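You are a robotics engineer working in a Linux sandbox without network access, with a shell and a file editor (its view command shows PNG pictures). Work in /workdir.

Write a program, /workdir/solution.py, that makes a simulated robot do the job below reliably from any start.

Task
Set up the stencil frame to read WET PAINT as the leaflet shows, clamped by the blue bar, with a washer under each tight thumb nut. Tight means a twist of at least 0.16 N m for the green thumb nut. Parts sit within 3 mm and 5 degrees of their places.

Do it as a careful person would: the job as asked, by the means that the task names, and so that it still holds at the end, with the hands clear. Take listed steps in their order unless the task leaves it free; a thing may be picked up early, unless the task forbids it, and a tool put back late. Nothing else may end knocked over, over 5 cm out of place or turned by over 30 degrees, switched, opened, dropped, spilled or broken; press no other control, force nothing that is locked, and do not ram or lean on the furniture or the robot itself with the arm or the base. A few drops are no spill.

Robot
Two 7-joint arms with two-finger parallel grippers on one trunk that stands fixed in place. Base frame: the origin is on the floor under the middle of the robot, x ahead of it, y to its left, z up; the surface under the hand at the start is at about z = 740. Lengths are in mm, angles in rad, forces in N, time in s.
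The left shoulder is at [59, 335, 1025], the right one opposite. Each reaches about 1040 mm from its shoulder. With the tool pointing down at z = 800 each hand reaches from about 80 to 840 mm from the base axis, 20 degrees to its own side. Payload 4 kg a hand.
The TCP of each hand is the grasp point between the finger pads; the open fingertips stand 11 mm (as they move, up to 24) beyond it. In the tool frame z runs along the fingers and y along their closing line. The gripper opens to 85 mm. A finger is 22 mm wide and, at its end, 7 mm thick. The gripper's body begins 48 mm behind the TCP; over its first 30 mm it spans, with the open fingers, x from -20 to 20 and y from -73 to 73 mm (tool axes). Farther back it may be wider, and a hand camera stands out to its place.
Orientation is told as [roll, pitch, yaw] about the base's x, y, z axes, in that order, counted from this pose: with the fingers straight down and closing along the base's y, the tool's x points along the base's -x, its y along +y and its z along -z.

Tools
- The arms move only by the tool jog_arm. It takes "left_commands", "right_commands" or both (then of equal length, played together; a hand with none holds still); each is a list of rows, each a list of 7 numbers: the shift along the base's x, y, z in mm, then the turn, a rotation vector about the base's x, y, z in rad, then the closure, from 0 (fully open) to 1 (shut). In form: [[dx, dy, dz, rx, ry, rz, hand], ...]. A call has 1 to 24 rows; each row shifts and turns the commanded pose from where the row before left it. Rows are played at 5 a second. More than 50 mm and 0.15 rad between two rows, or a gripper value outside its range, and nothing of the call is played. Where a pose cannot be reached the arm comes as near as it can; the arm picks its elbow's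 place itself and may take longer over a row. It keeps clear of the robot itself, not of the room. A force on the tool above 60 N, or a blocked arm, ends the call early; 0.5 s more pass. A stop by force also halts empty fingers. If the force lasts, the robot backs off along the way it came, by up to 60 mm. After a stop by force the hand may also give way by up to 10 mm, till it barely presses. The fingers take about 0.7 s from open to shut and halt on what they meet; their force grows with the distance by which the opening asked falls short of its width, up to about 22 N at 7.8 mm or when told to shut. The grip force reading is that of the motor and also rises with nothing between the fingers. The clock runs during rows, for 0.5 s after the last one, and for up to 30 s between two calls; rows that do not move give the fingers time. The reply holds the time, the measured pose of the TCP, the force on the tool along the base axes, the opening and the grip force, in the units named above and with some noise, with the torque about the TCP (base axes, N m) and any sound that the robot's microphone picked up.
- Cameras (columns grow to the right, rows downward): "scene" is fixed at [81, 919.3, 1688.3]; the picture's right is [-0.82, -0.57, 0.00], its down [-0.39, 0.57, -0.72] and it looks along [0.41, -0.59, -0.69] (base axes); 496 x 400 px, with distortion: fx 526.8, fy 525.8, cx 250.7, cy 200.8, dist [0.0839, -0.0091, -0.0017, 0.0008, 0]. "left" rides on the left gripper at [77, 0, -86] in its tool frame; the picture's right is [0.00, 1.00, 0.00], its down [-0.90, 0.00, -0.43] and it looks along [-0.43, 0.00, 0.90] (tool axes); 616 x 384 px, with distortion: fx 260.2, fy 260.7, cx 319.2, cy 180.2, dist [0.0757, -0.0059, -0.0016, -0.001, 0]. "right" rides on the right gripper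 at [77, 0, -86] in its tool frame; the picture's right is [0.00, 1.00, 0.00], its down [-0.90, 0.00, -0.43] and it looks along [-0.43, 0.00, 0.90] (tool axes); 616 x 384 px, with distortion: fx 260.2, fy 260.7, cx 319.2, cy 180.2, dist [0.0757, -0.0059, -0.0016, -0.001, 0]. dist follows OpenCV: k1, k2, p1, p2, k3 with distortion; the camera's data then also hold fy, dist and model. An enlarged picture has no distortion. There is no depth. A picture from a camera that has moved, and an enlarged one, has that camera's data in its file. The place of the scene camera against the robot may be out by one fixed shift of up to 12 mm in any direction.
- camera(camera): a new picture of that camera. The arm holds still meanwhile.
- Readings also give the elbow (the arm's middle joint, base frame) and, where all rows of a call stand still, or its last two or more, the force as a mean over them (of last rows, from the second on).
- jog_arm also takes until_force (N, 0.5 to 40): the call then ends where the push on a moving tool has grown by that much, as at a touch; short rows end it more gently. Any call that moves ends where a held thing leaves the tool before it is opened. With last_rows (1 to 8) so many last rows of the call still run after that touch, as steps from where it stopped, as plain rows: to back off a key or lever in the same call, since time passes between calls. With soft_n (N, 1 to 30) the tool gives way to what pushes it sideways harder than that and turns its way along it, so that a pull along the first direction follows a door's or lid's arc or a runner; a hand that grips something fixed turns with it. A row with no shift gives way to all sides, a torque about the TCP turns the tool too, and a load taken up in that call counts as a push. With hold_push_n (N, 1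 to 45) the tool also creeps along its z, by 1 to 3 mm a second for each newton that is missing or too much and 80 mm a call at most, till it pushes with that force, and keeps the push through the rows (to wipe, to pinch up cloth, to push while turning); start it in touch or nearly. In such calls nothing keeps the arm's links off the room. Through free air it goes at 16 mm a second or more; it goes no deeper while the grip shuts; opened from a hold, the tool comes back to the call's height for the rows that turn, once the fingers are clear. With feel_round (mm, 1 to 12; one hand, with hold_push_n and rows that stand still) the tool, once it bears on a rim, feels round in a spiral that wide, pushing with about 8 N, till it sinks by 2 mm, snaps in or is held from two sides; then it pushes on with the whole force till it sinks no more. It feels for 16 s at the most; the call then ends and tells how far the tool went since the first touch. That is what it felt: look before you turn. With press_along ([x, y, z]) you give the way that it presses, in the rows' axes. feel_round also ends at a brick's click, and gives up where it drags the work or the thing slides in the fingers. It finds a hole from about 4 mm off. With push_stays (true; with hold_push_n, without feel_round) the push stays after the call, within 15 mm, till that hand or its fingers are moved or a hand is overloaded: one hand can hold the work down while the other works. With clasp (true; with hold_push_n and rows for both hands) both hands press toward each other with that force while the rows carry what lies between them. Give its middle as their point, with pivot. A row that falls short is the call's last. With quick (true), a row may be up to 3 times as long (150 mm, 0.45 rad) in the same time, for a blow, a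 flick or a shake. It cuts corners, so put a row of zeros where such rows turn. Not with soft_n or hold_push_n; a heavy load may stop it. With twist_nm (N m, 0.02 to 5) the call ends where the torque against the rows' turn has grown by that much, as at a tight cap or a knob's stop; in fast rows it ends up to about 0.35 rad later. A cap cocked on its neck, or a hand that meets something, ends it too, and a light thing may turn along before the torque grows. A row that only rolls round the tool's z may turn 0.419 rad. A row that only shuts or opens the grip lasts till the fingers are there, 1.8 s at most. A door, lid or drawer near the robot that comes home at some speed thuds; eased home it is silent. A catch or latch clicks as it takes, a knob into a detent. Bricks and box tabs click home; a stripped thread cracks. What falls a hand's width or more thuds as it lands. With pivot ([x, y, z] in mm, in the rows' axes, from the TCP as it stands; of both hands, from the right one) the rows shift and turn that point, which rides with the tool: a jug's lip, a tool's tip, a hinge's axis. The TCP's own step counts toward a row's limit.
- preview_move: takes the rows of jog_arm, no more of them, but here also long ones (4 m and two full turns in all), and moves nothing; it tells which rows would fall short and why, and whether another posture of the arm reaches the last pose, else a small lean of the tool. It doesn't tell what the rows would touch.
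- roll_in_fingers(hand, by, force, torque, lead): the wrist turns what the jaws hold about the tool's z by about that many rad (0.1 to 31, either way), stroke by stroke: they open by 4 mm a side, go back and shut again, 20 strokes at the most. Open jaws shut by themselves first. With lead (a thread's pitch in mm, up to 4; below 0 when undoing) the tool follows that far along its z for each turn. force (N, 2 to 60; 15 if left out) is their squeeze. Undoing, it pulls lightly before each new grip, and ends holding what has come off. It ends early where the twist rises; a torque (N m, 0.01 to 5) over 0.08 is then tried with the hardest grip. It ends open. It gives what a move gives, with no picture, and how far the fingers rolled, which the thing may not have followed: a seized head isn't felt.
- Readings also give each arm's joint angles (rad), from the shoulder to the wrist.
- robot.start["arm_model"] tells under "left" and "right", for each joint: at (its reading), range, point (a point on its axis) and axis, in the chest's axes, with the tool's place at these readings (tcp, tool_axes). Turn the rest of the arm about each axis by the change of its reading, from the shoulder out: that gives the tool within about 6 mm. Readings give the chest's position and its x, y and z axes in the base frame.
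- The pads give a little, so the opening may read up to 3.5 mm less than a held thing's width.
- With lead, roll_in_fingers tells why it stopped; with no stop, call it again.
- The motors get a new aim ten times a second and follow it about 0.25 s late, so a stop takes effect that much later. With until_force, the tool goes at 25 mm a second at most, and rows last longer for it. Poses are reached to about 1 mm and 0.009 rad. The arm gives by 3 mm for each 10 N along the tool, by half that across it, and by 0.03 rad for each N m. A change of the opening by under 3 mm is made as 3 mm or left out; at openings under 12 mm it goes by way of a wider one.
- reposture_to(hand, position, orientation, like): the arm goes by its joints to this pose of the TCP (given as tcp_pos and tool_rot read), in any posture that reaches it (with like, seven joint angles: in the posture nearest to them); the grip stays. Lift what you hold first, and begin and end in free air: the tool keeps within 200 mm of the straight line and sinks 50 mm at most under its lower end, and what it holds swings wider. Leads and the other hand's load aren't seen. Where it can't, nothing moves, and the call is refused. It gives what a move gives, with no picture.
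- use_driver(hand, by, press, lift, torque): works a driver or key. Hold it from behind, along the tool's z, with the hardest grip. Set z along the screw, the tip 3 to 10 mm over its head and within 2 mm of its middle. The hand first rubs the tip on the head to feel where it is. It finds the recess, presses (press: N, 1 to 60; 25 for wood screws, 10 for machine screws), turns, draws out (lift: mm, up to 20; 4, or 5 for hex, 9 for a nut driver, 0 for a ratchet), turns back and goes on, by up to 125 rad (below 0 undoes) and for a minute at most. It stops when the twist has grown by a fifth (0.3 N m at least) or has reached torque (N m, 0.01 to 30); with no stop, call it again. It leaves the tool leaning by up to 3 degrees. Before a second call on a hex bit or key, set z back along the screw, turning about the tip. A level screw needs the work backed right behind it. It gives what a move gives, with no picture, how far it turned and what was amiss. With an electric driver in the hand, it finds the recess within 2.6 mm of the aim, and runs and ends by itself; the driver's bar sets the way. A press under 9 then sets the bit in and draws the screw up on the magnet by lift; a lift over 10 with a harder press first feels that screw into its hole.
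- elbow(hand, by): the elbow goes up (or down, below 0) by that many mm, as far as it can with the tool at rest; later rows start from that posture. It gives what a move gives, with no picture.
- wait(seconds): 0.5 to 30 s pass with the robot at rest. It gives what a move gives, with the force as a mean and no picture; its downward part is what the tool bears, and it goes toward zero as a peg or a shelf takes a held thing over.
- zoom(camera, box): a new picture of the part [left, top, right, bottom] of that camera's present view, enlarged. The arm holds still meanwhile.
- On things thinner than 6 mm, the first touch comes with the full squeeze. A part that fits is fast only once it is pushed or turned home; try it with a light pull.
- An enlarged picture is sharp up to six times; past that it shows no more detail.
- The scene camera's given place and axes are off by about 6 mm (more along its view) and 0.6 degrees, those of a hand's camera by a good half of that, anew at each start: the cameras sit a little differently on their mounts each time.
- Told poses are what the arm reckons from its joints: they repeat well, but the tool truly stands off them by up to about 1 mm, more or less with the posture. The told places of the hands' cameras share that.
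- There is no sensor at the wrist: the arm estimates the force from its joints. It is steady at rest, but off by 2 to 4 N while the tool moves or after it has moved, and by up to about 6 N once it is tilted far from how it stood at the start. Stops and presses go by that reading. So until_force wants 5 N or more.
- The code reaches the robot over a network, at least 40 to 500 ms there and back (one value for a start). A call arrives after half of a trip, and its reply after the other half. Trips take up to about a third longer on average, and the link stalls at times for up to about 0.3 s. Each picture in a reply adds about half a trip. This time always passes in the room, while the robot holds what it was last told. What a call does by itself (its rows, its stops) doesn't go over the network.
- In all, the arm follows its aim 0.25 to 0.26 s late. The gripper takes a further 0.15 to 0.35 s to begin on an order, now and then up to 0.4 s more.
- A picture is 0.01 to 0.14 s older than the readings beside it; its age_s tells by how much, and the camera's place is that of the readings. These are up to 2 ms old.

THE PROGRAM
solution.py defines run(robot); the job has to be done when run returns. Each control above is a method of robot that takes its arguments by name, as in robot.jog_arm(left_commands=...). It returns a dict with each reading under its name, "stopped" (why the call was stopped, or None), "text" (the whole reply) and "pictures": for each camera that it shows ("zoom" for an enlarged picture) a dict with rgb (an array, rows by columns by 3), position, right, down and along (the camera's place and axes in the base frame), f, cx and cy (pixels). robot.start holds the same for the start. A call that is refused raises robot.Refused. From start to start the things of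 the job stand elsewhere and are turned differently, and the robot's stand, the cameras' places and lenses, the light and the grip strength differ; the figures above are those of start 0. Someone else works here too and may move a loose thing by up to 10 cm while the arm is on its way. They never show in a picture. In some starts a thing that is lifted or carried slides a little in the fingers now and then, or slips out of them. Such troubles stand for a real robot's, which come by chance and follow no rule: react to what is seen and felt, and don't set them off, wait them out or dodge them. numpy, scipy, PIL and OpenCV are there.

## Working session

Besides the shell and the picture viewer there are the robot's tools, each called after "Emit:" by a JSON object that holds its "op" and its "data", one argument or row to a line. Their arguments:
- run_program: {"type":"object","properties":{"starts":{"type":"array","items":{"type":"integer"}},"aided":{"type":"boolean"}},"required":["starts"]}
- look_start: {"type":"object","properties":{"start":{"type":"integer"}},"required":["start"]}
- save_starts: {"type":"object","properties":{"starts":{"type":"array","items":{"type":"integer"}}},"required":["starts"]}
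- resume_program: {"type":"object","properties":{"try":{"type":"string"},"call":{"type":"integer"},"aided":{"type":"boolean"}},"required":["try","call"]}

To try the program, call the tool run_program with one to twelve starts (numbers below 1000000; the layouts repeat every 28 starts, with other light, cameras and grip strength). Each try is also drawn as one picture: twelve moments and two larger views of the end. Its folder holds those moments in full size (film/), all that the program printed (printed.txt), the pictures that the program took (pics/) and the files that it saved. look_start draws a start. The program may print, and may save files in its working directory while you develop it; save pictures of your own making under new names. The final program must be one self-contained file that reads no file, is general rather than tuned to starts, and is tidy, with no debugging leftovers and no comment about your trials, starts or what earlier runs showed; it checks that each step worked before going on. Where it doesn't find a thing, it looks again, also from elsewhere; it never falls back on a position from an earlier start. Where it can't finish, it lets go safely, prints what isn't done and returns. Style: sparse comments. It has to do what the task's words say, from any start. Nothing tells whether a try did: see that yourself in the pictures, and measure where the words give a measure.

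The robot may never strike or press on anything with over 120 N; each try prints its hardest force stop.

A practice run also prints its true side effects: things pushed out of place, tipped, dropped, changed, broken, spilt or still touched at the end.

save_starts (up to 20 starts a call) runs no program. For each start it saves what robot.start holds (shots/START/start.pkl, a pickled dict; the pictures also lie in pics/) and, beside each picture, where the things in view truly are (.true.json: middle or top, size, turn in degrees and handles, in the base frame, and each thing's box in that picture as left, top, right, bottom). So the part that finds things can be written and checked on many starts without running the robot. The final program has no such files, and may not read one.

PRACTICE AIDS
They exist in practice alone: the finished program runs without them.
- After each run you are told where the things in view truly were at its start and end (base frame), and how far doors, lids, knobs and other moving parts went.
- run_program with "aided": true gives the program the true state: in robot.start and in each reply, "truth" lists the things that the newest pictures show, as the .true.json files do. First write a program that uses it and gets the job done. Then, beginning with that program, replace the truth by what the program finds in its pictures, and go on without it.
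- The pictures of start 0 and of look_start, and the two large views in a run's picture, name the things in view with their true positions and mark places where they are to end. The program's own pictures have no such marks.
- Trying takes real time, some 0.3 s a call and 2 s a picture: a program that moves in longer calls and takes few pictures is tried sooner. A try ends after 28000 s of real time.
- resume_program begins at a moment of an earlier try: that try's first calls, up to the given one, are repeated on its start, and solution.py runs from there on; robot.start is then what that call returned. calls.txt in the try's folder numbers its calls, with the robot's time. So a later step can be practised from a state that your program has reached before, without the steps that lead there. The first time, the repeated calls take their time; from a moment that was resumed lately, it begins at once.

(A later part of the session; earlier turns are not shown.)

```bash
cd /workdir && cat src/c_view.py src/d_hand.py
```

```text
# ---------------------------------------------------------------- seeing

Fit = namedtuple("Fit", "shape T quality seen mount")


def blocked(eye, points, solids, margin):
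    """Whether the line of sight through each point meets one of the boxes."""
    hit = np.zeros(len(points), bool)
    for T, (low, high) in solids:
        back = inv(T)
        start = apply(back, eye)
        way = apply(back, points) - start + 1e-9
        a, b = (np.array(low) - margin - start) / way, (np.array(high) + margin - start) / way
        hit |= np.maximum(np.minimum(a, b).max(1), 0) < np.maximum(a, b).min(1)
    return hit


class View:
    def __init__(self, picture, hand):
        self.picture, self.tint, self.f = picture, hand.tint, picture["f"]
        self.size = np.array(picture["rgb"].shape[1::-1])
        told = np.eye(4)
        left, _, right = np.linalg.svd(np.array([picture["right"], picture["down"], picture["along"]], float).T)
        told[:3, :3], told[:3, 3] = left @ right, picture["position"]
        self.tool, self.T = told @ inv(CAMERA), told @ hand.mount
        self.fingers = [(self.tool, box) for box in (PALM, *finger_boxes(hand.width))]
        self.margin = 0.9 if hand.calibrated else 6.0
        self.layers = {}

    def project(self, points, T=None):
        local = apply(inv(self.T if T is None else T), points)
        depth = np.maximum(local[..., 2], 1.0)
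        x, y = np.clip(local[..., 0] / depth, -2.5, 2.5), np.clip(local[..., 1] / depth, -2.5, 2.5)
        if "dist" in self.picture:
            k1, k2, p1, p2, k3 = self.picture["dist"]
            r2 = np.minimum(x * x + y * y, 4.0)
            grow = 1 + r2 * (k1 + r2 * (k2 + r2 * k3))
            x, y = (x * grow + 2 * p1 * x * y + p2 * (r2 + 2 * x * x),
                    y * grow + 2 * p2 * x * y + p1 * (r2 + 2 * y * y))
        return np.stack([self.picture["cx"] - 0.5 + self.f * x,
                         self.picture["cy"] - 0.5 + self.picture.get("fy", self.f) * y], -1)

    def shows(self, points, solids=(), border=4):
        pixels = self.project(points)
        shown = ((pixels > border) & (pixels < self.size - 1 - border)).all(1)
        shown &= apply(inv(self.T), points)[:, 2] > 20
        shown[shown] = ~(blocked(self.T[:3, 3], points[shown], self.fingers, self.margin)
                         | blocked(self.T[:3, 3], points[shown], solids, 1.2))
        return shown

    def layer(self, colour):
        """A picture in which the colour stands about one above the bench."""
        if colour not in self.layers:
            rgb = cv2.GaussianBlur((self.picture["rgb"] / self.tint).astype(np.float32), (0, 0), 0.7)
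            total = rgb.sum(2) + 20
            r, g, b = np.moveaxis(rgb / total[..., None], 2, 0)
            around = cv2.GaussianBlur(total, (0, 0), 12)
            light = 2 * total / around
            if colour == "any":
                layer = np.dstack([1.5 * light, 14 * (r - g), 14 * (g - b)])
            elif colour in ("light", "total"):
                layer = light if colour == "light" else total
            elif colour == "dark blue":  # unlike a hue, this and the next don't shift an edge
                layer = (2.5 * (b - r) - 0.35) * light
            elif colour == "lit yellow":
                paint = np.maximum(r + g - 2 * b, 0) * total
                layer = paint / np.maximum(cv2.blur(maximum_filter(paint, 13), (7, 7)), 0.35 * around)
            else:
                layer = np.clip({"yellow": (r + g - 2 * b) / 0.7, "wood": (r - 1.5 * g + 0.5 * b) / 0.08,
                                 "blue": (b - r) / 0.22, "green": (g - np.maximum(r, b)) / 0.13}[colour], 0, 1)
            self.layers[colour] = layer.astype(np.float32)
        return self.layers[colour]

    def sample(self, colour, pixels):
        pixels = pixels.astype(np.float32)
        values = cv2.remap(self.layer(colour), pixels[..., 0], pixels[..., 1], cv2.INTER_LINEAR,
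                           borderMode=cv2.BORDER_REPLICATE)
        return np.atleast_3d(values)

    def plan(self, colour, centre, half, step, solids=()):
        """The layer redrawn from above on the level of centre, and where it is valid."""
        marks = step * np.arange(-half, half + 1)
        points = centre + grid(marks, marks, [0])
        size = (len(marks), len(marks))
        return self.sample(colour, self.project(points).reshape(*size, 2)), self.shows(points, solids).reshape(size)

    def outline(self, edges, T):
        """The edge points that bound the part from this side: places, tangents and outward directions."""
        points, first, second = np.split(edges.rows, 3, axis=1)
        T = T @ edges.lie
        eye = apply(inv(T), self.T[:3, 3])
        one, other = ((unit(eye - points) * normal).sum(1) for normal in (first, second))
        keep = np.where((first * second).sum(1) < -0.9, one > 0.25, (one > 0) != (other > 0))
        keep &= ~blocked(eye, points, [(np.eye(4), box) for box in edges.behind], 0.4)
        turned = unit(np.stack([np.cross(first, second), first + second])[:, keep]) @ T[:3, :3].T
        return apply(T, points[keep]), turned[0], turned[1]

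    def trace(self, edges, T, reach, solids):
        """Look across each expected edge for the real one."""
        points, along, outward = self.outline(edges, T)
        shown = self.shows(points, solids)
        if not shown.any():
            return np.zeros((0, 9)), len(points)
        points, along, outward = points[shown], along[shown], outward[shown]
        pixels = self.project(points)
        normals = unit(self.project(points + 0.2 * along) - pixels)[:, ::-1] * (1, -1)
        normals *= np.sign(((self.project(points + 0.2 * outward) - pixels) * normals).sum(1))[:, None]
        scale = self.f / apply(inv(self.T), points)[:, 2]
        step = np.maximum(reach * scale / 8, 0.5)
        marks = np.arange(-11, 12)
        colour = "dark blue" if edges.colour == "blue" and reach < 3 else edges.colour
        across = self.sample(colour, pixels[:, None] + (step[:, None] * marks)[..., None] * normals[:, None])
        drop = (across[:, :-4] + across[:, 1:-3] - across[:, 3:-1] - across[:, 4:]) / 2
        drop = norm(drop, axis=2) if edges.colour == "any" else edges.sign * drop[..., 0]
        before, peak, after = drop[:, :-2], drop[:, 1:-1], drop[:, 2:]
        appeal = np.where((peak >= before) & (peak >= after), np.tanh(2 * peak), 0) * np.exp(-(marks[3:-3] / 9) ** 2)
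        best = np.arange(len(points)), appeal.argmax(1)
        bend = np.minimum(before[best] - 2 * peak[best] + after[best], -1e-6)
        shift = (best[1] - 8 + np.clip((before[best] - after[best]) / (2 * bend), -0.5, 0.5)) * step
        found = (appeal[best] > 0) & (peak[best] > 0.13)
        return np.c_[apply(inv(T), points), pixels + shift[:, None] * normals, normals, scale, found], len(shown)


def fit(shape, views, T, spread, reaches=(4, 2.5, 1.5, 1.0), solids=(), about=np.eye(4)):
    """Move the shape onto the edges seen. The spread allows for three shifts and three turns in the axes of
    about, which are told in the shape's own; six more are for the camera's mount."""
    spread = np.r_[spread, 0.25]
    x, homes = np.zeros(len(spread)), [view.T for view in views]

    def placed(x):
        return T @ about @ twist(x) @ inv(about), twist(x[6:]) if len(x) > 7 else np.eye(4)

    def misses(x):
        at, mount = placed(x)
        gaps = [(view.project(apply(at, rows[:, :3]), home @ mount) - rows[:, 3:5]) * rows[:, 5:7]
                for view, home, rows in zip(views, homes, traced)]
        return np.vstack(gaps).sum(1) + x[-1]  # blur makes a part look a little fatter or thinner

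    for reach in reaches:
        at, mount = placed(x)
        traced, expected = [], 0
        for view, home in zip(views, homes):
            view.T = home @ mount
            traces = [view.trace(edges, at, reach, solids) for edges in shape.edges]
            view.T = home
            traced.append(np.vstack([rows for rows, _ in traces]))
            expected += sum(count for _, count in traces)
        scale, found = np.vstack(traced)[:, 7:].T
        if found.sum() < 8:
            return Fit(shape, T, 0.0, 0.0, np.eye(4))
        noise = np.maximum(0.4, 0.12 * scale)
        slope = np.array([misses(x + 1e-3 * way) for way in np.diag(spread)]).T
        miss = misses(x)
        slope, change = (slope - miss[:, None]) / 1e-3, np.zeros(len(x))
        for width in (1.0, 0.5, 0.3, 0.2, 0.2):
            left = (miss + slope @ change) / np.maximum(2 * noise, width * reach * scale)
            weight = found / noise ** 2 / (1 + left ** 2) ** 2 * min(1.0, 100 * len(views) / found.sum())
            change = -np.linalg.solve(slope.T @ (weight[:, None] * slope) + np.eye(len(x)),
                                      slope.T @ (weight * miss) + x / spread)
        x += change * spread
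    close = (found > 0) & (abs(misses(x)) < np.maximum(1.0, 0.5 * scale))
    at, mount = placed(x)
    return Fit(shape, at, close.mean(), len(close) / expected, mount)


def search(shape, view, centre, radius, step, yaws, solids=()):
    """Try the shape lying flat at each place and yaw near centre; returns the best poses with their scores."""
    level = np.array(centre, float) + shape.level * UP
    eye, outlines = view.T[:3, 3], []

    def flat(points):
        return (eye + (points - eye) * (level[2] - eye[2]) / (points[:, 2:] - eye[2]) - level)[:, :2]

    for yaw, edges in product(yaws, shape.edges):
        points, along, outward = view.outline(edges, pose(centre, yaw))
        normals = unit(flat(points + 0.2 * along) - flat(points))[:, ::-1] * (1, -1)
        normals *= edges.sign * np.sign(((flat(points + 0.2 * outward) - flat(points)) * normals).sum(1))[:, None]
        ways = np.round(bearing(normals.T) * 8 / PI).astype(int) % 16
        outlines.append((edges.colour, np.round(flat(points) / step).astype(int), ways))
    span = int(radius / step)
    rim = min(max(abs(cells).max(initial=0) for _, cells, _ in outlines), 150)
    strength = {}
    for colour in {edges.colour for edges in shape.edges}:
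        plan, valid = view.plan(colour, level, span + rim, step, solids)
        dx, dy = np.gradient(np.atleast_3d(cv2.GaussianBlur(plan, (0, 0), 0.8)), axis=(0, 1))
        for way in range(16):
            drop = -4 * (dx * np.cos(way * PI / 8) + dy * np.sin(way * PI / 8))
            drop *= (drop ** 2 / (16 * (dx ** 2 + dy ** 2) + 1e-6)) ** 2
            drop = norm(drop, axis=2) if colour == "any" else drop[..., 0]
            strength[colour, way] = (np.tanh(1.5 * drop) * valid).astype(np.float32)
    scores = np.zeros((len(yaws), 2 * span + 1, 2 * span + 1), np.float32)
    for k, score in enumerate(scores):
        groups = outlines[k * len(shape.edges):(k + 1) * len(shape.edges)]
        for colour, cells, ways in groups:
            for (i, j), way in zip(np.clip(cells, -rim, rim) + rim, ways):
                score += strength[colour, way][i:i + 2 * span + 1, j:j + 2 * span + 1]
        score /= max(1, sum(len(ways) for _, _, ways in groups))
    best, top = scores.argmax(0), scores.max(0)
    peaks = zip(*np.nonzero((top == maximum_filter(top, int(30 / step))) & (top > 0.15)))
    return [(top[i, j], pose(centre + step * np.array([i - span, j - span, 0]), yaws[best[i, j]]))
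            for i, j in sorted(peaks, key=lambda cell: -top[cell])[:6]]


class Chart:
    """One wide view redrawn as a map of the bench."""
    XS, YS = np.arange(160, 940, 4.0), np.arange(-640, 720, 4.0)

    def __init__(self, view, frame):
        points = grid(self.XS, self.YS, [BENCH])
        self.view, self.pixels = view, view.project(points).reshape(len(self.XS), -1, 2)
        self.shown = view.shows(points).reshape(len(self.XS), -1)
        on_frame = blocked(view.T[:3, 3], points, [(frame, ((-206, -46, 0), (206, 46, FRAME_TOP)))], 5)
        total, yellow = self.colour("total"), self.colour("yellow")
        level = np.median(total[self.shown & (self.XS < 720)[:, None] & (abs(self.YS) < 500)])
        pale = (total > 1.35 * level) | ((total > 0.9 * level) & (self.colour("wood") > 0.25))
        white = self.shown & ~on_frame.reshape(self.shown.shape) & pale & (yellow < 0.25) & (self.XS > 650)[:, None]
        white = cv2.morphologyEx(white.astype(np.uint8), cv2.MORPH_OPEN, np.ones((2, 2), np.uint8))
        count, labels, stats, _ = cv2.connectedComponentsWithStats(white, connectivity=4)
        self.paper, self.front = np.zeros(white.shape, bool), np.full(len(self.YS), np.inf)
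        for k in range(1, count):
            _, start, _, depth, area = stats[k]
            if area > 200 and start + depth > len(self.XS) - 30:
                hull = cv2.convexHull(cv2.findNonZero((labels == k).astype(np.uint8)))
                sheet = cv2.fillConvexPoly(np.zeros_like(white), hull, 1) > 0
                first = np.where(sheet.any(0), sheet.argmax(0), len(self.XS) - 1)
                foot = (first < first.min() + 6) & sheet.any(0) & self.shown[first - 2, np.arange(len(first))]
                self.front = np.minimum(self.front, np.where(foot, self.XS[first], np.inf))
                self.paper |= sheet

    def colour(self, name):
        return self.view.sample(name, self.pixels)[..., 0]

    def patches(self, colour, size, solids):
        """The middles of patches of the colour that don't belong to the solids."""
        mask = (self.colour(colour) > 0.6) & self.shown & ~self.paper
        i, j = np.nonzero(mask)
        mask[i, j] = ~blocked(self.view.T[:3, 3], np.c_[self.XS[i], self.YS[j], np.full(len(i), BENCH)], solids, 4)
        heat = cv2.GaussianBlur(mask.astype(np.float32), (0, 0), size / 12)
        peaks = np.argwhere((heat == maximum_filter(heat, size // 4)) & (heat > 0.4))
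        return [np.array([self.XS[i], self.YS[j], BENCH]) for i, j in peaks]


class Leaflets:
    """The leaflets as slopes that rise from the near edge of the paper."""
    HEIGHT, RUN = 268.0, 0.5

    def __init__(self, charts):
        fronts = np.sort([chart.front for chart in charts] + [np.full(len(Chart.YS), np.inf)], axis=0)
        self.front = grey_opening(np.where(fronts[1] < fronts[0] + 20, fronts[1], fronts[0]), 25)
        solid = (Chart.XS[:, None] >= self.front).astype(np.uint8)
        outside, inside = (cv2.distanceTransform(mask, cv2.DIST_L2, 5) for mask in (1 - solid, solid))
        self.gaps = np.minimum(4 * (outside - inside) - 2, 500)

    def gap(self, points):
        height = points[:, 2] - BENCH
        i = np.clip((points[:, 0] - self.RUN * height - Chart.XS[0]) / 4 + 0.5, 0, len(Chart.XS) - 1).astype(int)
        j = np.clip((points[:, 1] - Chart.YS[0]) / 4 + 0.5, 0, len(Chart.YS) - 1).astype(int)
        return np.maximum(0.9 * self.gaps[i, j], height - self.HEIGHT).min()


def read_letter(view, T, solids=()):
    """The letter cut out of a stencil, or None where it can't be told."""
    us, vs = np.arange(-15, 15, 0.5), np.arange(-27, 9, 0.5)
    points = apply(T, grid(us, vs, [1]))
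    shown = view.shows(points, [(T, LIP), *solids]).reshape(len(us), -1)
    if shown.mean() < 0.55:
        return None
    yellow = view.sample("yellow", view.project(points).reshape(len(us), -1, 2))[..., 0][shown]
    cut = 1 - yellow / max(np.percentile(yellow, 75), 0.3)
    if (cut > 0.35).mean() < 0.02:
        return " "
    likeness = {}
    for letter in set(TEXT) - {" "}:
        drawn = np.zeros(shown.shape, np.uint8)
        for stroke in STROKES[letter]:
            corners = np.round((np.array(stroke) + (15, 27)) * 2).astype(np.int32)
            cv2.polylines(drawn, [corners[:, ::-1].copy()], False, 255, 7)
        likeness[letter] = np.corrcoef(cv2.GaussianBlur(drawn, (0, 0), 1.5)[shown], cut)[0, 1]
    second, first = sorted(likeness, key=likeness.get)[-2:]
    return first if likeness[first] > 0.6 and likeness[first] > likeness[second] + 0.05 else None


# ---------------------------------------------------------------- arms

class Hand:
    def __init__(self, robot, name):
        self.robot, self.name = robot, name
        self.side = 1 if name == "left" else -1
        self.mount, self.tint, self.calibrated = np.eye(4), np.ones(3), False
        self.frame = self.view = None  # the stencil frame's pose as this hand reckons it, and its last picture
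        self.part = self.grip = self.held_width = None
        self.opening, self.bias = 0.0, np.zeros(3)  # bias: the tool's place by the camera's data, less its told place
        self.read(robot.start)
        joints = np.array(robot.start["arm_model"][name]["point"])
        self.shoulder = joints[1] + robot.start["chest position"]
        self.forearm = norm(joints[5] - joints[3])
        self.span = norm(joints[3] - joints[1]) + self.forearm
        self.wrist = norm(joints[5] - robot.start["arm_model"][name]["tcp"])

    def read(self, reply):
        self.T = np.eye(4)
        self.T[:3, :3] = Rotation.from_euler("xyz", reply[self.name + "_tool_rot"]).as_matrix()
        self.T[:3, 3] = reply[self.name + "_tcp_pos"] + self.bias
        self.T = self.T @ DOWN
        self.width = reply[self.name + "_gripper_width"]
        self.force = norm(reply[self.name + "_contact_force"])
        bend, spin = reply[self.name + "_joint angles"][5:]
        self.flipped, self.roll = bend < -0.8, PI - spin
        log_read(self, reply)
        return reply["stopped"]

    def angles(self, T):
        """Yaw, on the branch that the wrist can take; lean; and how far the wrist is rolled from its stop."""
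        yaw, lean = yaw_and_lean(T @ DOWN)
        heading = bearing(apply(T, (0, 0, -self.wrist)) - self.shoulder)
        roll = self.side * (yaw - heading) % (2 * PI)
        if T is self.T:
            roll += 2 * PI * np.round((self.roll - roll) / (2 * PI))
        return heading + self.side * roll, lean, roll

    def stretch(self, T):
        return norm(apply(T, (0, 0, -self.wrist)) - self.shoulder)

    def reaches(self, T, spare=14.0):
        """Whether the arm takes the pose with its elbow up, and without a low wrist over the neighbouring jobs."""
        wrist = apply(T, (0, 0, -self.wrist))
        way, stretch = wrist - self.shoulder, self.stretch(T)
        strays = wrist[2] < BENCH + 280 and abs(wrist[1] - self.frame[1, 3]) > 430
        if strays or not 280 < stretch < self.span - spare:
            return False
        upper = self.span - self.forearm
        dip = np.arccos((self.forearm ** 2 + stretch ** 2 - upper ** 2) / (2 * self.forearm * stretch))
        forearm = pose(yaw=bearing(way)) @ pose(lean=(0, dip - np.arcsin(way[2] / stretch), 0))
        _, sideways, upward = apply(inv(forearm), T[:3, 2])  # a wrist that goes through straight may flip over
        return upward < 0.25 * abs(sideways) - 0.05 and 0.3 < self.angles(T)[2] < 2 * PI - 0.45

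    def upright(self, place, roll, lean=(0, 0, 0)):
        return tool(place, bearing(np.array(place) - self.shoulder) + self.side * roll, lean)

    def path(self, start, goal, step=40.0, turn=0.14):
        (yaw0, lean0, _), (yaw1, lean1, _) = self.angles(start), self.angles(goal)
        shift = goal[:3, 3] - start[:3, 3]
        count = int(max(norm(shift) / step, np.hypot(yaw1 - yaw0, norm(lean0) + norm(lean1)) / turn
                        if abs(yaw1 - yaw0) > turn else np.hypot(yaw1 - yaw0, norm(lean1 - lean0)) / turn)) + 1
        way, most = [], max(self.span - 14, self.stretch(start), self.stretch(goal))
        for s in np.linspace(0, 1, count + 1):
            yaw, first, last = yaw0 + s * (yaw1 - yaw0), lean0, lean1
            if self.part:  # the lean turns along, which keeps the part level
                first, last = apply(pose(yaw=yaw - yaw0), lean0), apply(pose(yaw=yaw - yaw1), lean1)
            T = tool(start[:3, 3] + s * shift, yaw, first + s * (last - first))
            way.append(shifted(T, unit(self.shoulder - T[:3, 3]) * (1.15, 1.15, 0) * max(0, self.stretch(T) - most)))
        return way

    def load(self):
        """Points on the outside of the held part, in the tool frame."""
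        boxes = self.part.shape.boxes if self.part else []
        return np.vstack([np.zeros((0, 3))] + [apply(self.grip, box_points(box)) for box in boxes])

    def slipped(self):
        return self.width < 0.5 * self.held_width

    def jog(self, steps, **options):
        """Play steps of six numbers; True if they ended at a touch that was asked for."""
        rows = []
        for step in steps:
            count = int(max(norm(step[:3]) / 48, norm(step[3:]) / 0.146)) + 1
            rows += [[*map(float, step / count), float(1 - self.opening / 85)]] * count
        for first in range(0, len(rows), 24):
            stop = self.read(self.robot.jog_arm(**{self.name + "_commands": rows[first:first + 24]}, **options))
            log_jog(self, stop)
            if self.part:
                self.part.T = self.T @ self.grip
                if self.slipped():
                    raise Trouble("the %s has left the fingers" % self.part.name)
            if stop and "as much as was asked" in stop:
                return True
            if stop and "left the tool" not in stop:
                raise Trouble(stop)
            if stop:
                break
        return False

    def move(self, goal, step=40.0, turn=0.14, **options):
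        for _ in range(3):
            way = self.path(self.T, goal, step, turn)
            steps = [np.r_[b[:3, 3] - a[:3, 3], untwist(b @ inv(a))[3:]] for a, b in zip(way, way[1:])]
            if self.jog(steps + [np.zeros(6)], **options):
                return True
            miss = untwist(inv(goal) @ self.T)
            if norm(miss[:3]) < 4 and norm(miss[3:]) < 0.03:
                return False
            if self.force > 14:
                self.rise(15)
                raise Trouble("the %s hand has met something" % self.name)
        raise Trouble("the %s arm can't reach the pose" % self.name)

    def settle(self, goal, points=((0, 0, 0),), within=0.4, tries=14):
        """Work against the joints' dead band till the given tool points stand where the goal has them."""
        for _ in range(tries):
            miss = apply(goal, points) - apply(self.T, points)
            if norm(miss[:, :2], axis=1).max() < within and abs(miss[:, 2]).max() < 3 * within:
                return
            turn = untwist(goal @ inv(self.T))[3:]
            lever = apply(self.T, points).mean(0) - self.T[:3, 3]
            gain = 0.55 if abs(miss).max() < 2.5 else 0.85
            self.jog([gain * np.r_[miss.mean(0) - np.cross(turn, lever), turn]])
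            if self.force > 14:
                raise Trouble("the %s hand has met something" % self.name)
            within *= 1.07

    def rise(self, by):
        self.jog([np.r_[0, 0, by / 3, 0, 0, 0]] * 3)

    def sink(self, by, rows, force):
        """True if the way down ends at a touch."""
        return self.jog([np.r_[0, 0, -by / rows, 0, 0, 0]] * rows, until_force=force)

    def home(self):
        return self.upright((330, 430 * self.side, 1040), PI / 2)

    def first_pose(self):
        return self.upright(self.robot.start[self.name + "_tcp_pos"], 0.4)

    def unwind(self):
        """Go home by the joints, into a posture like the first one."""
        self.rise(90)
        like = [*map(float, self.robot.start[self.name + "_joint angles"][:6]), PI / 2]
        self.read(self.robot.reposture_to(hand=self.name, position=self.home()[:3, 3].tolist(),
                                          orientation=[0.0, 0.0, float(yaw_of(self.home() @ DOWN))], like=like))

    def open(self, width):
        self.part, self.opening = None, width
        self.jog([np.zeros(6)])

    def let_go(self):
        """Lower what is held till it touches something, and open."""
        self.part = None
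        self.sink(288, 24, 7)
        self.open(45.0)

    def look(self):
        self.view = View(self.robot.camera(camera=self.name)["pictures"][self.name], self)
        self.bias = self.bias + 0.6 * (self.view.tool - self.T)[:3, 3]
        self.T = self.view.tool
        return self.view

    def zoom(self, middle, radius):
        """Enlarge the part of the last view round this point."""
        pixels, size = self.view.project(middle + radius * grid([-1, 1], [-1, 1], [0])), self.view.size
        half = size / 2 * np.clip((np.ptp(pixels, axis=0) / size).max(), 1 / 6, 1)
        centre = np.clip(self.view.project(middle), half, size - half)
        box = [int(round(v)) for v in np.r_[centre - half, centre + half]]
        return View(self.robot.zoom(camera=self.name, box=box)["pictures"]["zoom"], self)
```

```bash
cd /workdir && cat src/e_bench.py
```

```text
# ---------------------------------------------------------------- knowing the bench

CRUISE = BENCH + STUD_TOP + 9
ALL_YAWS = np.radians(np.arange(0, 360, 5.0))
NEEDED = [*TEXT, "bar", "washer", "washer", "nut", "nut"]


class Part:
    def __init__(self, shape, T, key=None, rest=None, floor=BENCH, heaped=False):
        self.shape, self.T, self.rest, self.floor, self.heaped = shape, T, rest, floor, heaped
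        self.family = shape.name.split()[0]
        self.key = self.family if key is None else key
        self.name = name_of(self.key)
        self.kind = "bare washer" if shape is WASHER and rest is None else shape.name
        self.tipped = self.key == "nut" and shape is not NUT
        self.seat = None  # its pose in the frame, once it is there

    def solids(self):
        own = [(self.T, box) for box in self.shape.boxes]
        return own if self.rest is None else own + [(self.rest, box) for box in REST.boxes]

    def fallen(self):
        """Whether it lies on top of something else."""
        return self.heaped or (self.rest is None and (self.T[2, 3] > self.floor + 3 or tilt_of(self.T) > 0.06))


def name_of(key):
    return key if len(key) > 1 else "%s stencil" % (key.strip() or "blank")


def freedom(shape, fallen):
    """The spread of a fit for a loose part."""
    if shape is BAR:
        return [8, 4, 6, 0.05, 0.04, 0.03] if fallen else [8, 3, 0.4, 0.004, 0.002, 0.03]
    return [*([4, 4, 6, 0.12, 0.12] if fallen else [3, 3, 0.4, 0.004, 0.004]), 0.001 if shape.round else 0.08]


def nearer(T, view, height):
    """The pose that looks alike from this view, but lies higher."""
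    sight = view.T[:3, 3] - T[:3, 3]
    return shifted(T, sight * height / sight[2])


def fit_lying(starts, view, frame, solids, reaches):
    """The best fit among shapes that lie flat on the bench or, failing that, have fallen onto something."""
    def trial(shape, T, height):
        found = fit(shape, [view], nearer(T, view, height), freedom(shape, height),
                    (7, 5, *reaches) if height else reaches, solids)
        body = apply(found.T, box_points(shape.boxes[0]))
        in_frame = box_gap(body, frame, ((-203, -43, -20), (203, 43, 6))).min() < 0
        return found._replace(quality=0.0) if in_frame or found.T[2, 3] < BENCH - 3 else found

    flat = max((trial(*start, 0) for start in starts), key=lambda found: found.quality)
    if flat.quality >= 0.8 or flat.shape is REST:
        return flat
    fallen = max((trial(*start, height) for start, height in product(starts, (6, 14, 26))),
                 key=lambda found: found.quality - tilt_of(found.T) / 2)
    return fallen if fallen.quality > max(flat.quality + 0.1, 0.7) else flat


class Bench:
    """Where the frame, the parts and the leaflets are, and how the hands get about among them."""

    def __init__(self, robot):
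        self.robot = robot
        self.hands = [Hand(robot, "left"), Hand(robot, "right")]
        self.parts, self.lost, self.charts, self.leaflets = [], [], [], None
        self.frame_lost = self.frame_found = False

    def other(self, hand):
        return self.hands[hand is self.hands[0]]

    def solids(self, but=None):
        return [solid for part in self.parts if part is not but for solid in part.solids()]

    def seated_solids(self, shape):
        return [solid for part in self.seated(shape) for solid in part.solids()]

    def obstacles(self, but=None):
        return self.solids(but) + [(self.hands[0].frame, box) for box in FRAME.boxes]

    def loose(self, key):
        return [part for part in self.parts if part.key == key and part.seat is None]

    def seated(self, shape):
        return [part for part in self.parts if part.shape is shape and part.seat is not None]

    def lose(self, part):
        """Strike a part off till it has been seen again."""
        part.seat = None
        self.parts.remove(part)
        self.lost.append(part)

    # -------- getting about

    def headroom(self, hand, T):
        """The gap between the leaflets and the hand with its load."""
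        points = np.vstack([hand_points(hand.opening), hand.load()])
        return self.leaflets.gap(apply(T, points)) if self.leaflets else np.inf

    def park(self, hand):
        if apart(hand.T, hand.home()) > 20:
            self.fly(hand, hand.home())

    def travel(self, hand, goal):
        self.park(self.other(hand))
        self.fly(hand, goal)

    def fly(self, hand, goal):
        """Go to the goal; the wrist rolls only while the hand isn't leaning steeply."""
        if hand.flipped:
            log("UNWIND")
            hand.unwind()
        for T in (hand.T, goal) if abs(hand.angles(goal)[2] - hand.angles(hand.T)[2]) > 0.6 else ():
            if lean_of(T) > 0.61:
                self.cross(hand, tool(T[:3, 3] + 70 * UP, yaw_of(T @ DOWN)))
        self.cross(hand, goal)

    def cross(self, hand, goal):
        """Go above everything on the bench, backing off from the leaflets where the straight way is tight."""
        points = np.vstack([finger_points(max(hand.opening, hand.width)), hand.load()])
        long_load = bool(hand.part and hand.part.shape is BAR)
        lifts = [max(0, CRUISE + 12 * long_load - apply(T, points)[:, 2].min()) for T in (hand.T, goal)]
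        if lifts[0] > 2:
            hand.move(raised(hand.T, lifts[0]), step=20)
        stops = [raised(goal, lifts[1])]
        gaps = [self.headroom(hand, T) for T in hand.path(hand.T, stops[0])]
        if min(gaps) < min(20, gaps[0] - 1, gaps[-1] - 1):
            limit = self.leaflets.front.min() - 115
            stops = [shifted(T, (min(0, limit - T[0, 3]), 0, 0)) for T in (hand.T, stops[0])] + stops
        for stop in stops + [goal]:
            if offset(stop, hand.T) > 3:
                hand.move(stop, *((25, 0.08) if long_load else ()))

    def vantage(self, place, aim, hands=None, spin=None, across=(0, 0, 0), room=20):
        """A hand, and a pose for it that has the place at the given point of its tool frame.
        Given across, the line of sight is to be oblique, and square to that direction."""
        options, body = [], hand_points(0)
        leans = [(0, 0), *product((0.2, 0.4, 0.6), (0, -0.8, 0.8))]
        for hand, roll, (lean, veer) in product(hands or self.hands, np.arange(0.5, 5.8, 0.2), leans):
            axis = apply(pose(yaw=bearing(place - hand.shoulder) + veer), (0, -1, 0))
            T = hand.upright(place, roll, lean * axis) @ pose(-np.array(aim))
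            headroom = self.leaflets.gap(apply(T, body))
            if headroom > room and hand.reaches(T, 25) and hand.reaches(raised(T, 50), 20):
                sight = (T @ CAMERA)[:3, 3] - place
                cost = 4 * lean + abs(veer) + max(0, 30 - headroom) / 5
                cost += apart(T, hand.T) / 150 + abs(roll - (hand.roll if spin is None else spin))
                cost += abs(sight @ across) / 3 + max(0, 52 - abs(np.cross(sight, across)[2])) / 4
                options.append((cost, hand, T))
        if not options:
            raise Trouble("no pose reaches that place")
        return min(options, key=lambda option: option[0])[1:]

    # -------- the frame

    def frame_edges(self, with_pins=True):
        filled = [round(part.seat[0, 3] / PITCH) + 4 for part in self.seated(STENCIL)]
        return frame_shape([slot for slot in range(len(TEXT)) if slot not in filled], with_pins)

    def frame_moved(self, hand, T):
        """Take up a new measure of the frame for both hands and for all that sits in it."""
        shift = T @ inv(hand.frame)
        for each in self.hands:
            each.frame = pose((*apply(shift, each.frame[:3, 3])[:2], BENCH), yaw_of(shift @ each.frame))
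        for part in self.parts:
            if part.seat is not None:
                part.T = T @ part.seat

    def see_frame(self, hand, views, load=(), lengthwise=True):
        """The frame's pose in close views of it; without lengthwise, its place along its length is kept."""
        shape, best = self.frame_edges(), None
        solids = [solid for part in self.parts if part.fallen() for solid in part.solids()] + list(load)
        below = pose(apply(inv(hand.frame), hand.T[:3, 3]) * (1, 0, 0))
        spread = [3 if lengthwise else 0.01, 3, 0.6, 0.005, 0.005, 0.015]
        for shift in (0, -4, 4) if lengthwise else (0,):
            found = fit(shape, views, hand.frame @ pose((shift, 0, 0)), spread, (5, 3, 2, 1.2, 1), solids, below)
            if best is None or found.quality > best.quality + 0.03:
                best = found
        note("frame", hand, views, [(shape, best)], solids, inv(hand.frame) @ best.T)
        if best.quality < (0.4 if self.frame_found else 0.6):
            raise FrameLost("the frame isn't where it was")
        self.frame_moved(hand, best.T)
        return best.T

    def find_frame(self, hand):
        """Search for the frame from one high place after another."""
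        shape = self.frame_edges(with_pins=False)
        known = next((each.frame for each in (hand, self.other(hand)) if each.frame is not None), None)
        places = [(x, y * hand.side) for x, y in ((440, 100), (560, 100), (440, 330), (440, -80), (330, 0))]
        spread = [8, 8, 0.5 if hand.calibrated else 6, 0.005, 0.005, 0.03]
        yaws = np.radians(np.arange(0, 360, 2.0))
        if known is not None:
            places.insert(0, (min(known[0, 3] - 70, 540), hand.side * max(hand.side * known[1, 3], -110)))
            yaws = yaw_of(known) + np.radians(np.arange(-60, 60, 2.0))
        hand.opening = 0.0
        for x, y in places:
            self.travel(hand, hand.upright((x, y, 1010), 0.5))
            view = hand.look()
            if not hand.calibrated:
                colour = np.median(view.picture["rgb"][:200, 100:520].reshape(-1, 3), axis=0)
                hand.tint = view.tint = colour / colour.mean()
            for _, T in search(shape, view, (x + 80, y, BENCH), 330, 4.0, yaws)[:2]:
                found = fit(shape, [view], T, spread, (10, 7, 4, 2.5, 2))
                note("find frame", hand, [view], [(shape, found)], (), found.T)
                if found.quality > 0.75 and found.seen > 0.3:
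                    return found.T
        raise Trouble("the stencil frame is nowhere to be seen")

    def calibrate(self, hand):
        """Find how the camera sits on the hand, from views of the frame with the wrist rolled."""
        frame = self.find_frame(hand)
        spots = apply(frame, [(u, 0, 0) for u in (-150, 150)])
        spot = spots[norm(spots - hand.shoulder, axis=1).argmin()]
        views = [hand.view]
        for roll in (0.6, 2.2, 3.8, 5.4):
            self.travel(hand, hand.upright((*spot[:2], 890), roll))
            views.append(hand.look())
        frame[2, 3] = BENCH
        found = fit(FRAME, views, frame, [8, 8, 0.3, 0.005, 0.005, 0.03, 5, 5, 5, 0.01, 0.01, 0.01],
                    (14, 10, 7, 4, 2.5, 1.5, 1, 1))
        note("calibrate", hand, views, [(FRAME, found)], (), found.mount)
        if found.quality < 0.75:
            raise Trouble("the %s camera can't be checked against the frame" % hand.name)
        hand.mount, hand.calibrated = found.mount, True
        hand.frame = pose((*found.T[:2, 3], BENCH), yaw_of(found.T))

    # -------- the parts

    def examine(self, hand, shape, place, radius, solids, yaws=ALL_YAWS):
        """The part of this shape near the place in the hand's last view, or None. A nut may lie in any way,
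        a rest stands for the washer on it, and a stencil whose letter can't be read comes with a question mark."""
        def best_of(shape, view, place, radius, step, yaws):
            options = search(shape, view, place, radius, step, [0.0] if shape.round else yaws, solids)
            return [(shape, T) for score, T in options[:1] if score > 0.25]

        view, starts = hand.view, best_of(shape, hand.view, place, radius, 1.5, yaws)
        if not starts:
            return None
        place, yaw = starts[0][1][:3, 3], yaw_of(starts[0][1])
        if shape is not STENCIL or norm(view.T[:3, 3] - place) > 240:
            view = hand.zoom(place + 8 * UP, 55 if shape is STENCIL else 35)
        if shape is REST:
            yaws = yaw + grid([0, PI / 2], ALL_YAWS[:5] / 2 - 0.09).sum(1)
            starts = best_of(REST, view, place, 5, 0.8, yaws) or starts
        elif shape is NUT:
            starts = [start for each in NUTS for start in best_of(each, view, place, 14, 1.0, ALL_YAWS[::3])] or starts
        found = fit_lying(starts, view, hand.frame, solids, (4, 2.5, 1.5, 1))
        note("examine", hand, [view], [(found.shape, found)], solids, found.T)
        if found.quality < (0.75 if shape is WASHER else 0.6) or found.seen < 0.45:
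            return None
        if shape is STENCIL:
            return Part(shape, found.T, read_letter(view, found.T, solids) or "?")
        if shape is WASHER:  # one that was knocked off its ridge may lie on the foot of the rest
            T = pose(nearer(found.T, view, BENCH + REST.level - found.T[2, 3])[:3, 3])
            if any(part.shape is REST and box_gap(T[:3, 3], part.T, REST.boxes[0]) < 1 for part in self.parts):
                return Part(shape, T, floor=T[2, 3])
        on_top = search(WASHER, view, found.T[:3, 3] + 16 * UP, 9, 0.5, [yaw_of(found.T)]) if shape is REST else []
        for _, T in on_top[:1]:
            washer = fit(WASHER, [view], T, [2, 2, 0.4, 0.004, 0.004, 0.001], (1.5, 1, 0.7))
            if washer.quality > 0.55:
                return Part(WASHER, washer.T, rest=found.T)
        return Part(found.shape, found.T)

    def examine_bar(self, hand, place, radius):
        view = hand.view
        for _, T in search(BAR, view, place, radius, 4.0, np.radians(np.arange(0, 180, 1.5)))[:1]:
            for _, T in search(BAR, view, T[:3, 3], 30, 2.0, yaw_of(T) + np.radians(np.arange(-2, 2.1, 0.5)))[:1]:
                found = fit_lying([(BAR, T)], view, hand.frame, (), (8, 5, 3, 2))
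                note("bar", None, [view], [(BAR, found)], (), found.T)
                ends = apply(found.T, [(u, 0, 12) for u in (-178, -214, 178, 214)])
                shown = view.shows(ends).reshape(2, 2).all(1)
                blue = view.sample("blue", view.project(ends)[None]).reshape(2, 2)[shown]
                if found.quality > 0.76 and found.seen > 0.6 and shown.any() and (blue[:, 0] > blue[:, 1] + 0.3).all():
                    return Part(BAR, found.T)
        return None

    def in_range(self, place):
        """Whether the place is on this job's part of the bench."""
        off = place - self.hands[0].frame[:3, 3]
        return norm(off) < 560 and off[0] > -350

    def missing(self):
        keys = [part.key for part in self.parts]
        return [key for key in set(NEEDED) if keys.count(key) < NEEDED.count(key)]

    def is_known_stencil(self, T):
        return any(part.shape is STENCIL and offset(part.T, T) < 15 for part in self.parts)

    def record(self, part):
        if part.shape is STENCIL and self.is_known_stencil(part.T):
            return
        letters = [key for key in self.missing() if len(key) == 1]
        if part.shape is STENCIL and (part.key == "?" or part.fallen()) and len(letters) == 1:
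            part = Part(STENCIL, part.T, letters[0])
        on_stud = any(box_gap(part.T[:3, 3], self.hands[0].frame, stud) < 1 for stud in FRAME.boxes[2:])
        if part.key != "?" and not on_stud:
            self.parts = [known for known in self.parts if known.seat is not None or known.family != part.family
                          or apart(known.T, part.T) > 20] + [part]

    def scan(self, hand, sought=None):
        """Take a wide view and record the parts in it that aren't known yet."""
        chart = Chart(hand.look(), hand.frame)
        for shape, colour, size in ((STENCIL, "yellow", 36), (REST, "wood", 28), (NUT, "green", 24)):
            for place in chart.patches(colour, size, self.solids()):
                if self.in_range(place) and not any(box_gap(place + 2 * UP, *solid) < 5 for solid in self.solids()):
                    part = self.examine(hand, shape, place, 30, self.seated_solids(shape))
                    if part:
                        self.record(part)
        if sought == "washer":
            round_ones = [part.solids()[0] for part in self.parts if part.key in ("washer", "nut")]
            for _, T in search(WASHER, hand.view, np.r_[hand.T[:2, 3], BENCH], 260, 1.5, [0.0], round_ones):
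                wanted = sought in self.missing() and self.in_range(T[:3, 3])
                part = wanted and self.examine(hand, WASHER, T[:3, 3], 3, round_ones)
                if part:
                    self.record(part)
        if "bar" in self.missing():
            part = self.examine_bar(hand, np.r_[hand.T[:2, 3], BENCH], 300)
            if part:
                self.record(part)
        return chart

    def survey(self, hand, aside=0.0, sought=None):
        """Scan the hand's side of the bench, and map the leaflets."""
        far, near = (560, -0.3), (380, 0.0)
        stops = {"left": ((far, 380), (near, 380), (near, 100), (far, 100)), "right": ((far, -230), (near, -230))}
        for (x, lean), y in stops[hand.name]:
            self.travel(hand, hand.upright((x - abs(aside) / 2, y + aside, 1030), 0.4 + abs(aside) / 200, (0, lean, 0)))
            self.charts.append(self.scan(hand, sought))
            self.leaflets = Leaflets(self.charts)

    def sift(self, letter, views, place):
        """Pick out a stencil that lies on others, where its colour doesn't set it off; True if it is there."""
        shape = lettered(letter)
        starts = [nearer(T, view, height) for view in views
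                  for _, T in search(shape, view, place + 12 * UP, 90, 1.5, ALL_YAWS)[:4] for height in (-9, 1, 11)]
        fits = [fit(shape, views, T, [4, 4, 6, 0.15, 0.15, 0.08], (5, 4, 3, 2, 1.5, 1)) for T in starts]
        for found in sorted(fits, key=lambda option: -option.quality):
            plate = apply(found.T, box_points(PLATE, 6))
            yellow = np.mean([view.sample("yellow", view.project(plate)[None]) for view in views])
            if min(found.quality, found.seen, yellow) > 0.6 and not self.is_known_stencil(found.T):
                note("sift", None, views, [(shape, found)], (), found.T)
                self.parts.append(Part(STENCIL, found.T, letter, heaped=True))
                return True
        return False

    def look_round(self, key, T):
        """Look for a part from three sides of the pose; True once it is found."""
        place, hands, spin, views = np.r_[T[:2, 3], BENCH], self.hands, None, []
        height, across = (270, T[:3, 0]) if key == "bar" else (200, np.zeros(3))
        for _ in range(3):
            hand, goal = self.vantage(place, (15, 0, height), hands, spin, across)
            hand.opening = 0.0
            self.travel(hand, goal)
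            self.scan(hand, key)
            if key not in self.missing():
                return True
            hands, spin = [hand], (hand.roll + 2.1) % (2 * PI)
            views.append(hand.zoom(place + 15 * UP, 75))
        return len(key) == 1 and self.sift(key, views, place)

    def hunt(self, key, last=None):
        """Look for a part: round the pose in which it last was, on the stencils near that, then all over the bench."""
        if key == "washer":  # a rest that seemed empty gets another look
            self.parts = [part for part in self.parts if part.shape is not REST]
        spots = [] if last is None else [last]
        if spots and len(key) == 1:
            for T in sorted((part.T for part in self.parts if part.shape is STENCIL), key=lambda T: apart(T, last)):
                if apart(T, last) < 190 and all(apart(T, spot) > 55 for spot in spots):
                    spots.append(T)
        if any(self.look_round(key, spot) for spot in spots):
            return
        for aside, hand in product((80, -80), self.hands):
            self.survey(hand, aside, key)
            if key not in self.missing():
                return
        raise Trouble("the %s is nowhere to be seen" % name_of(key))
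```

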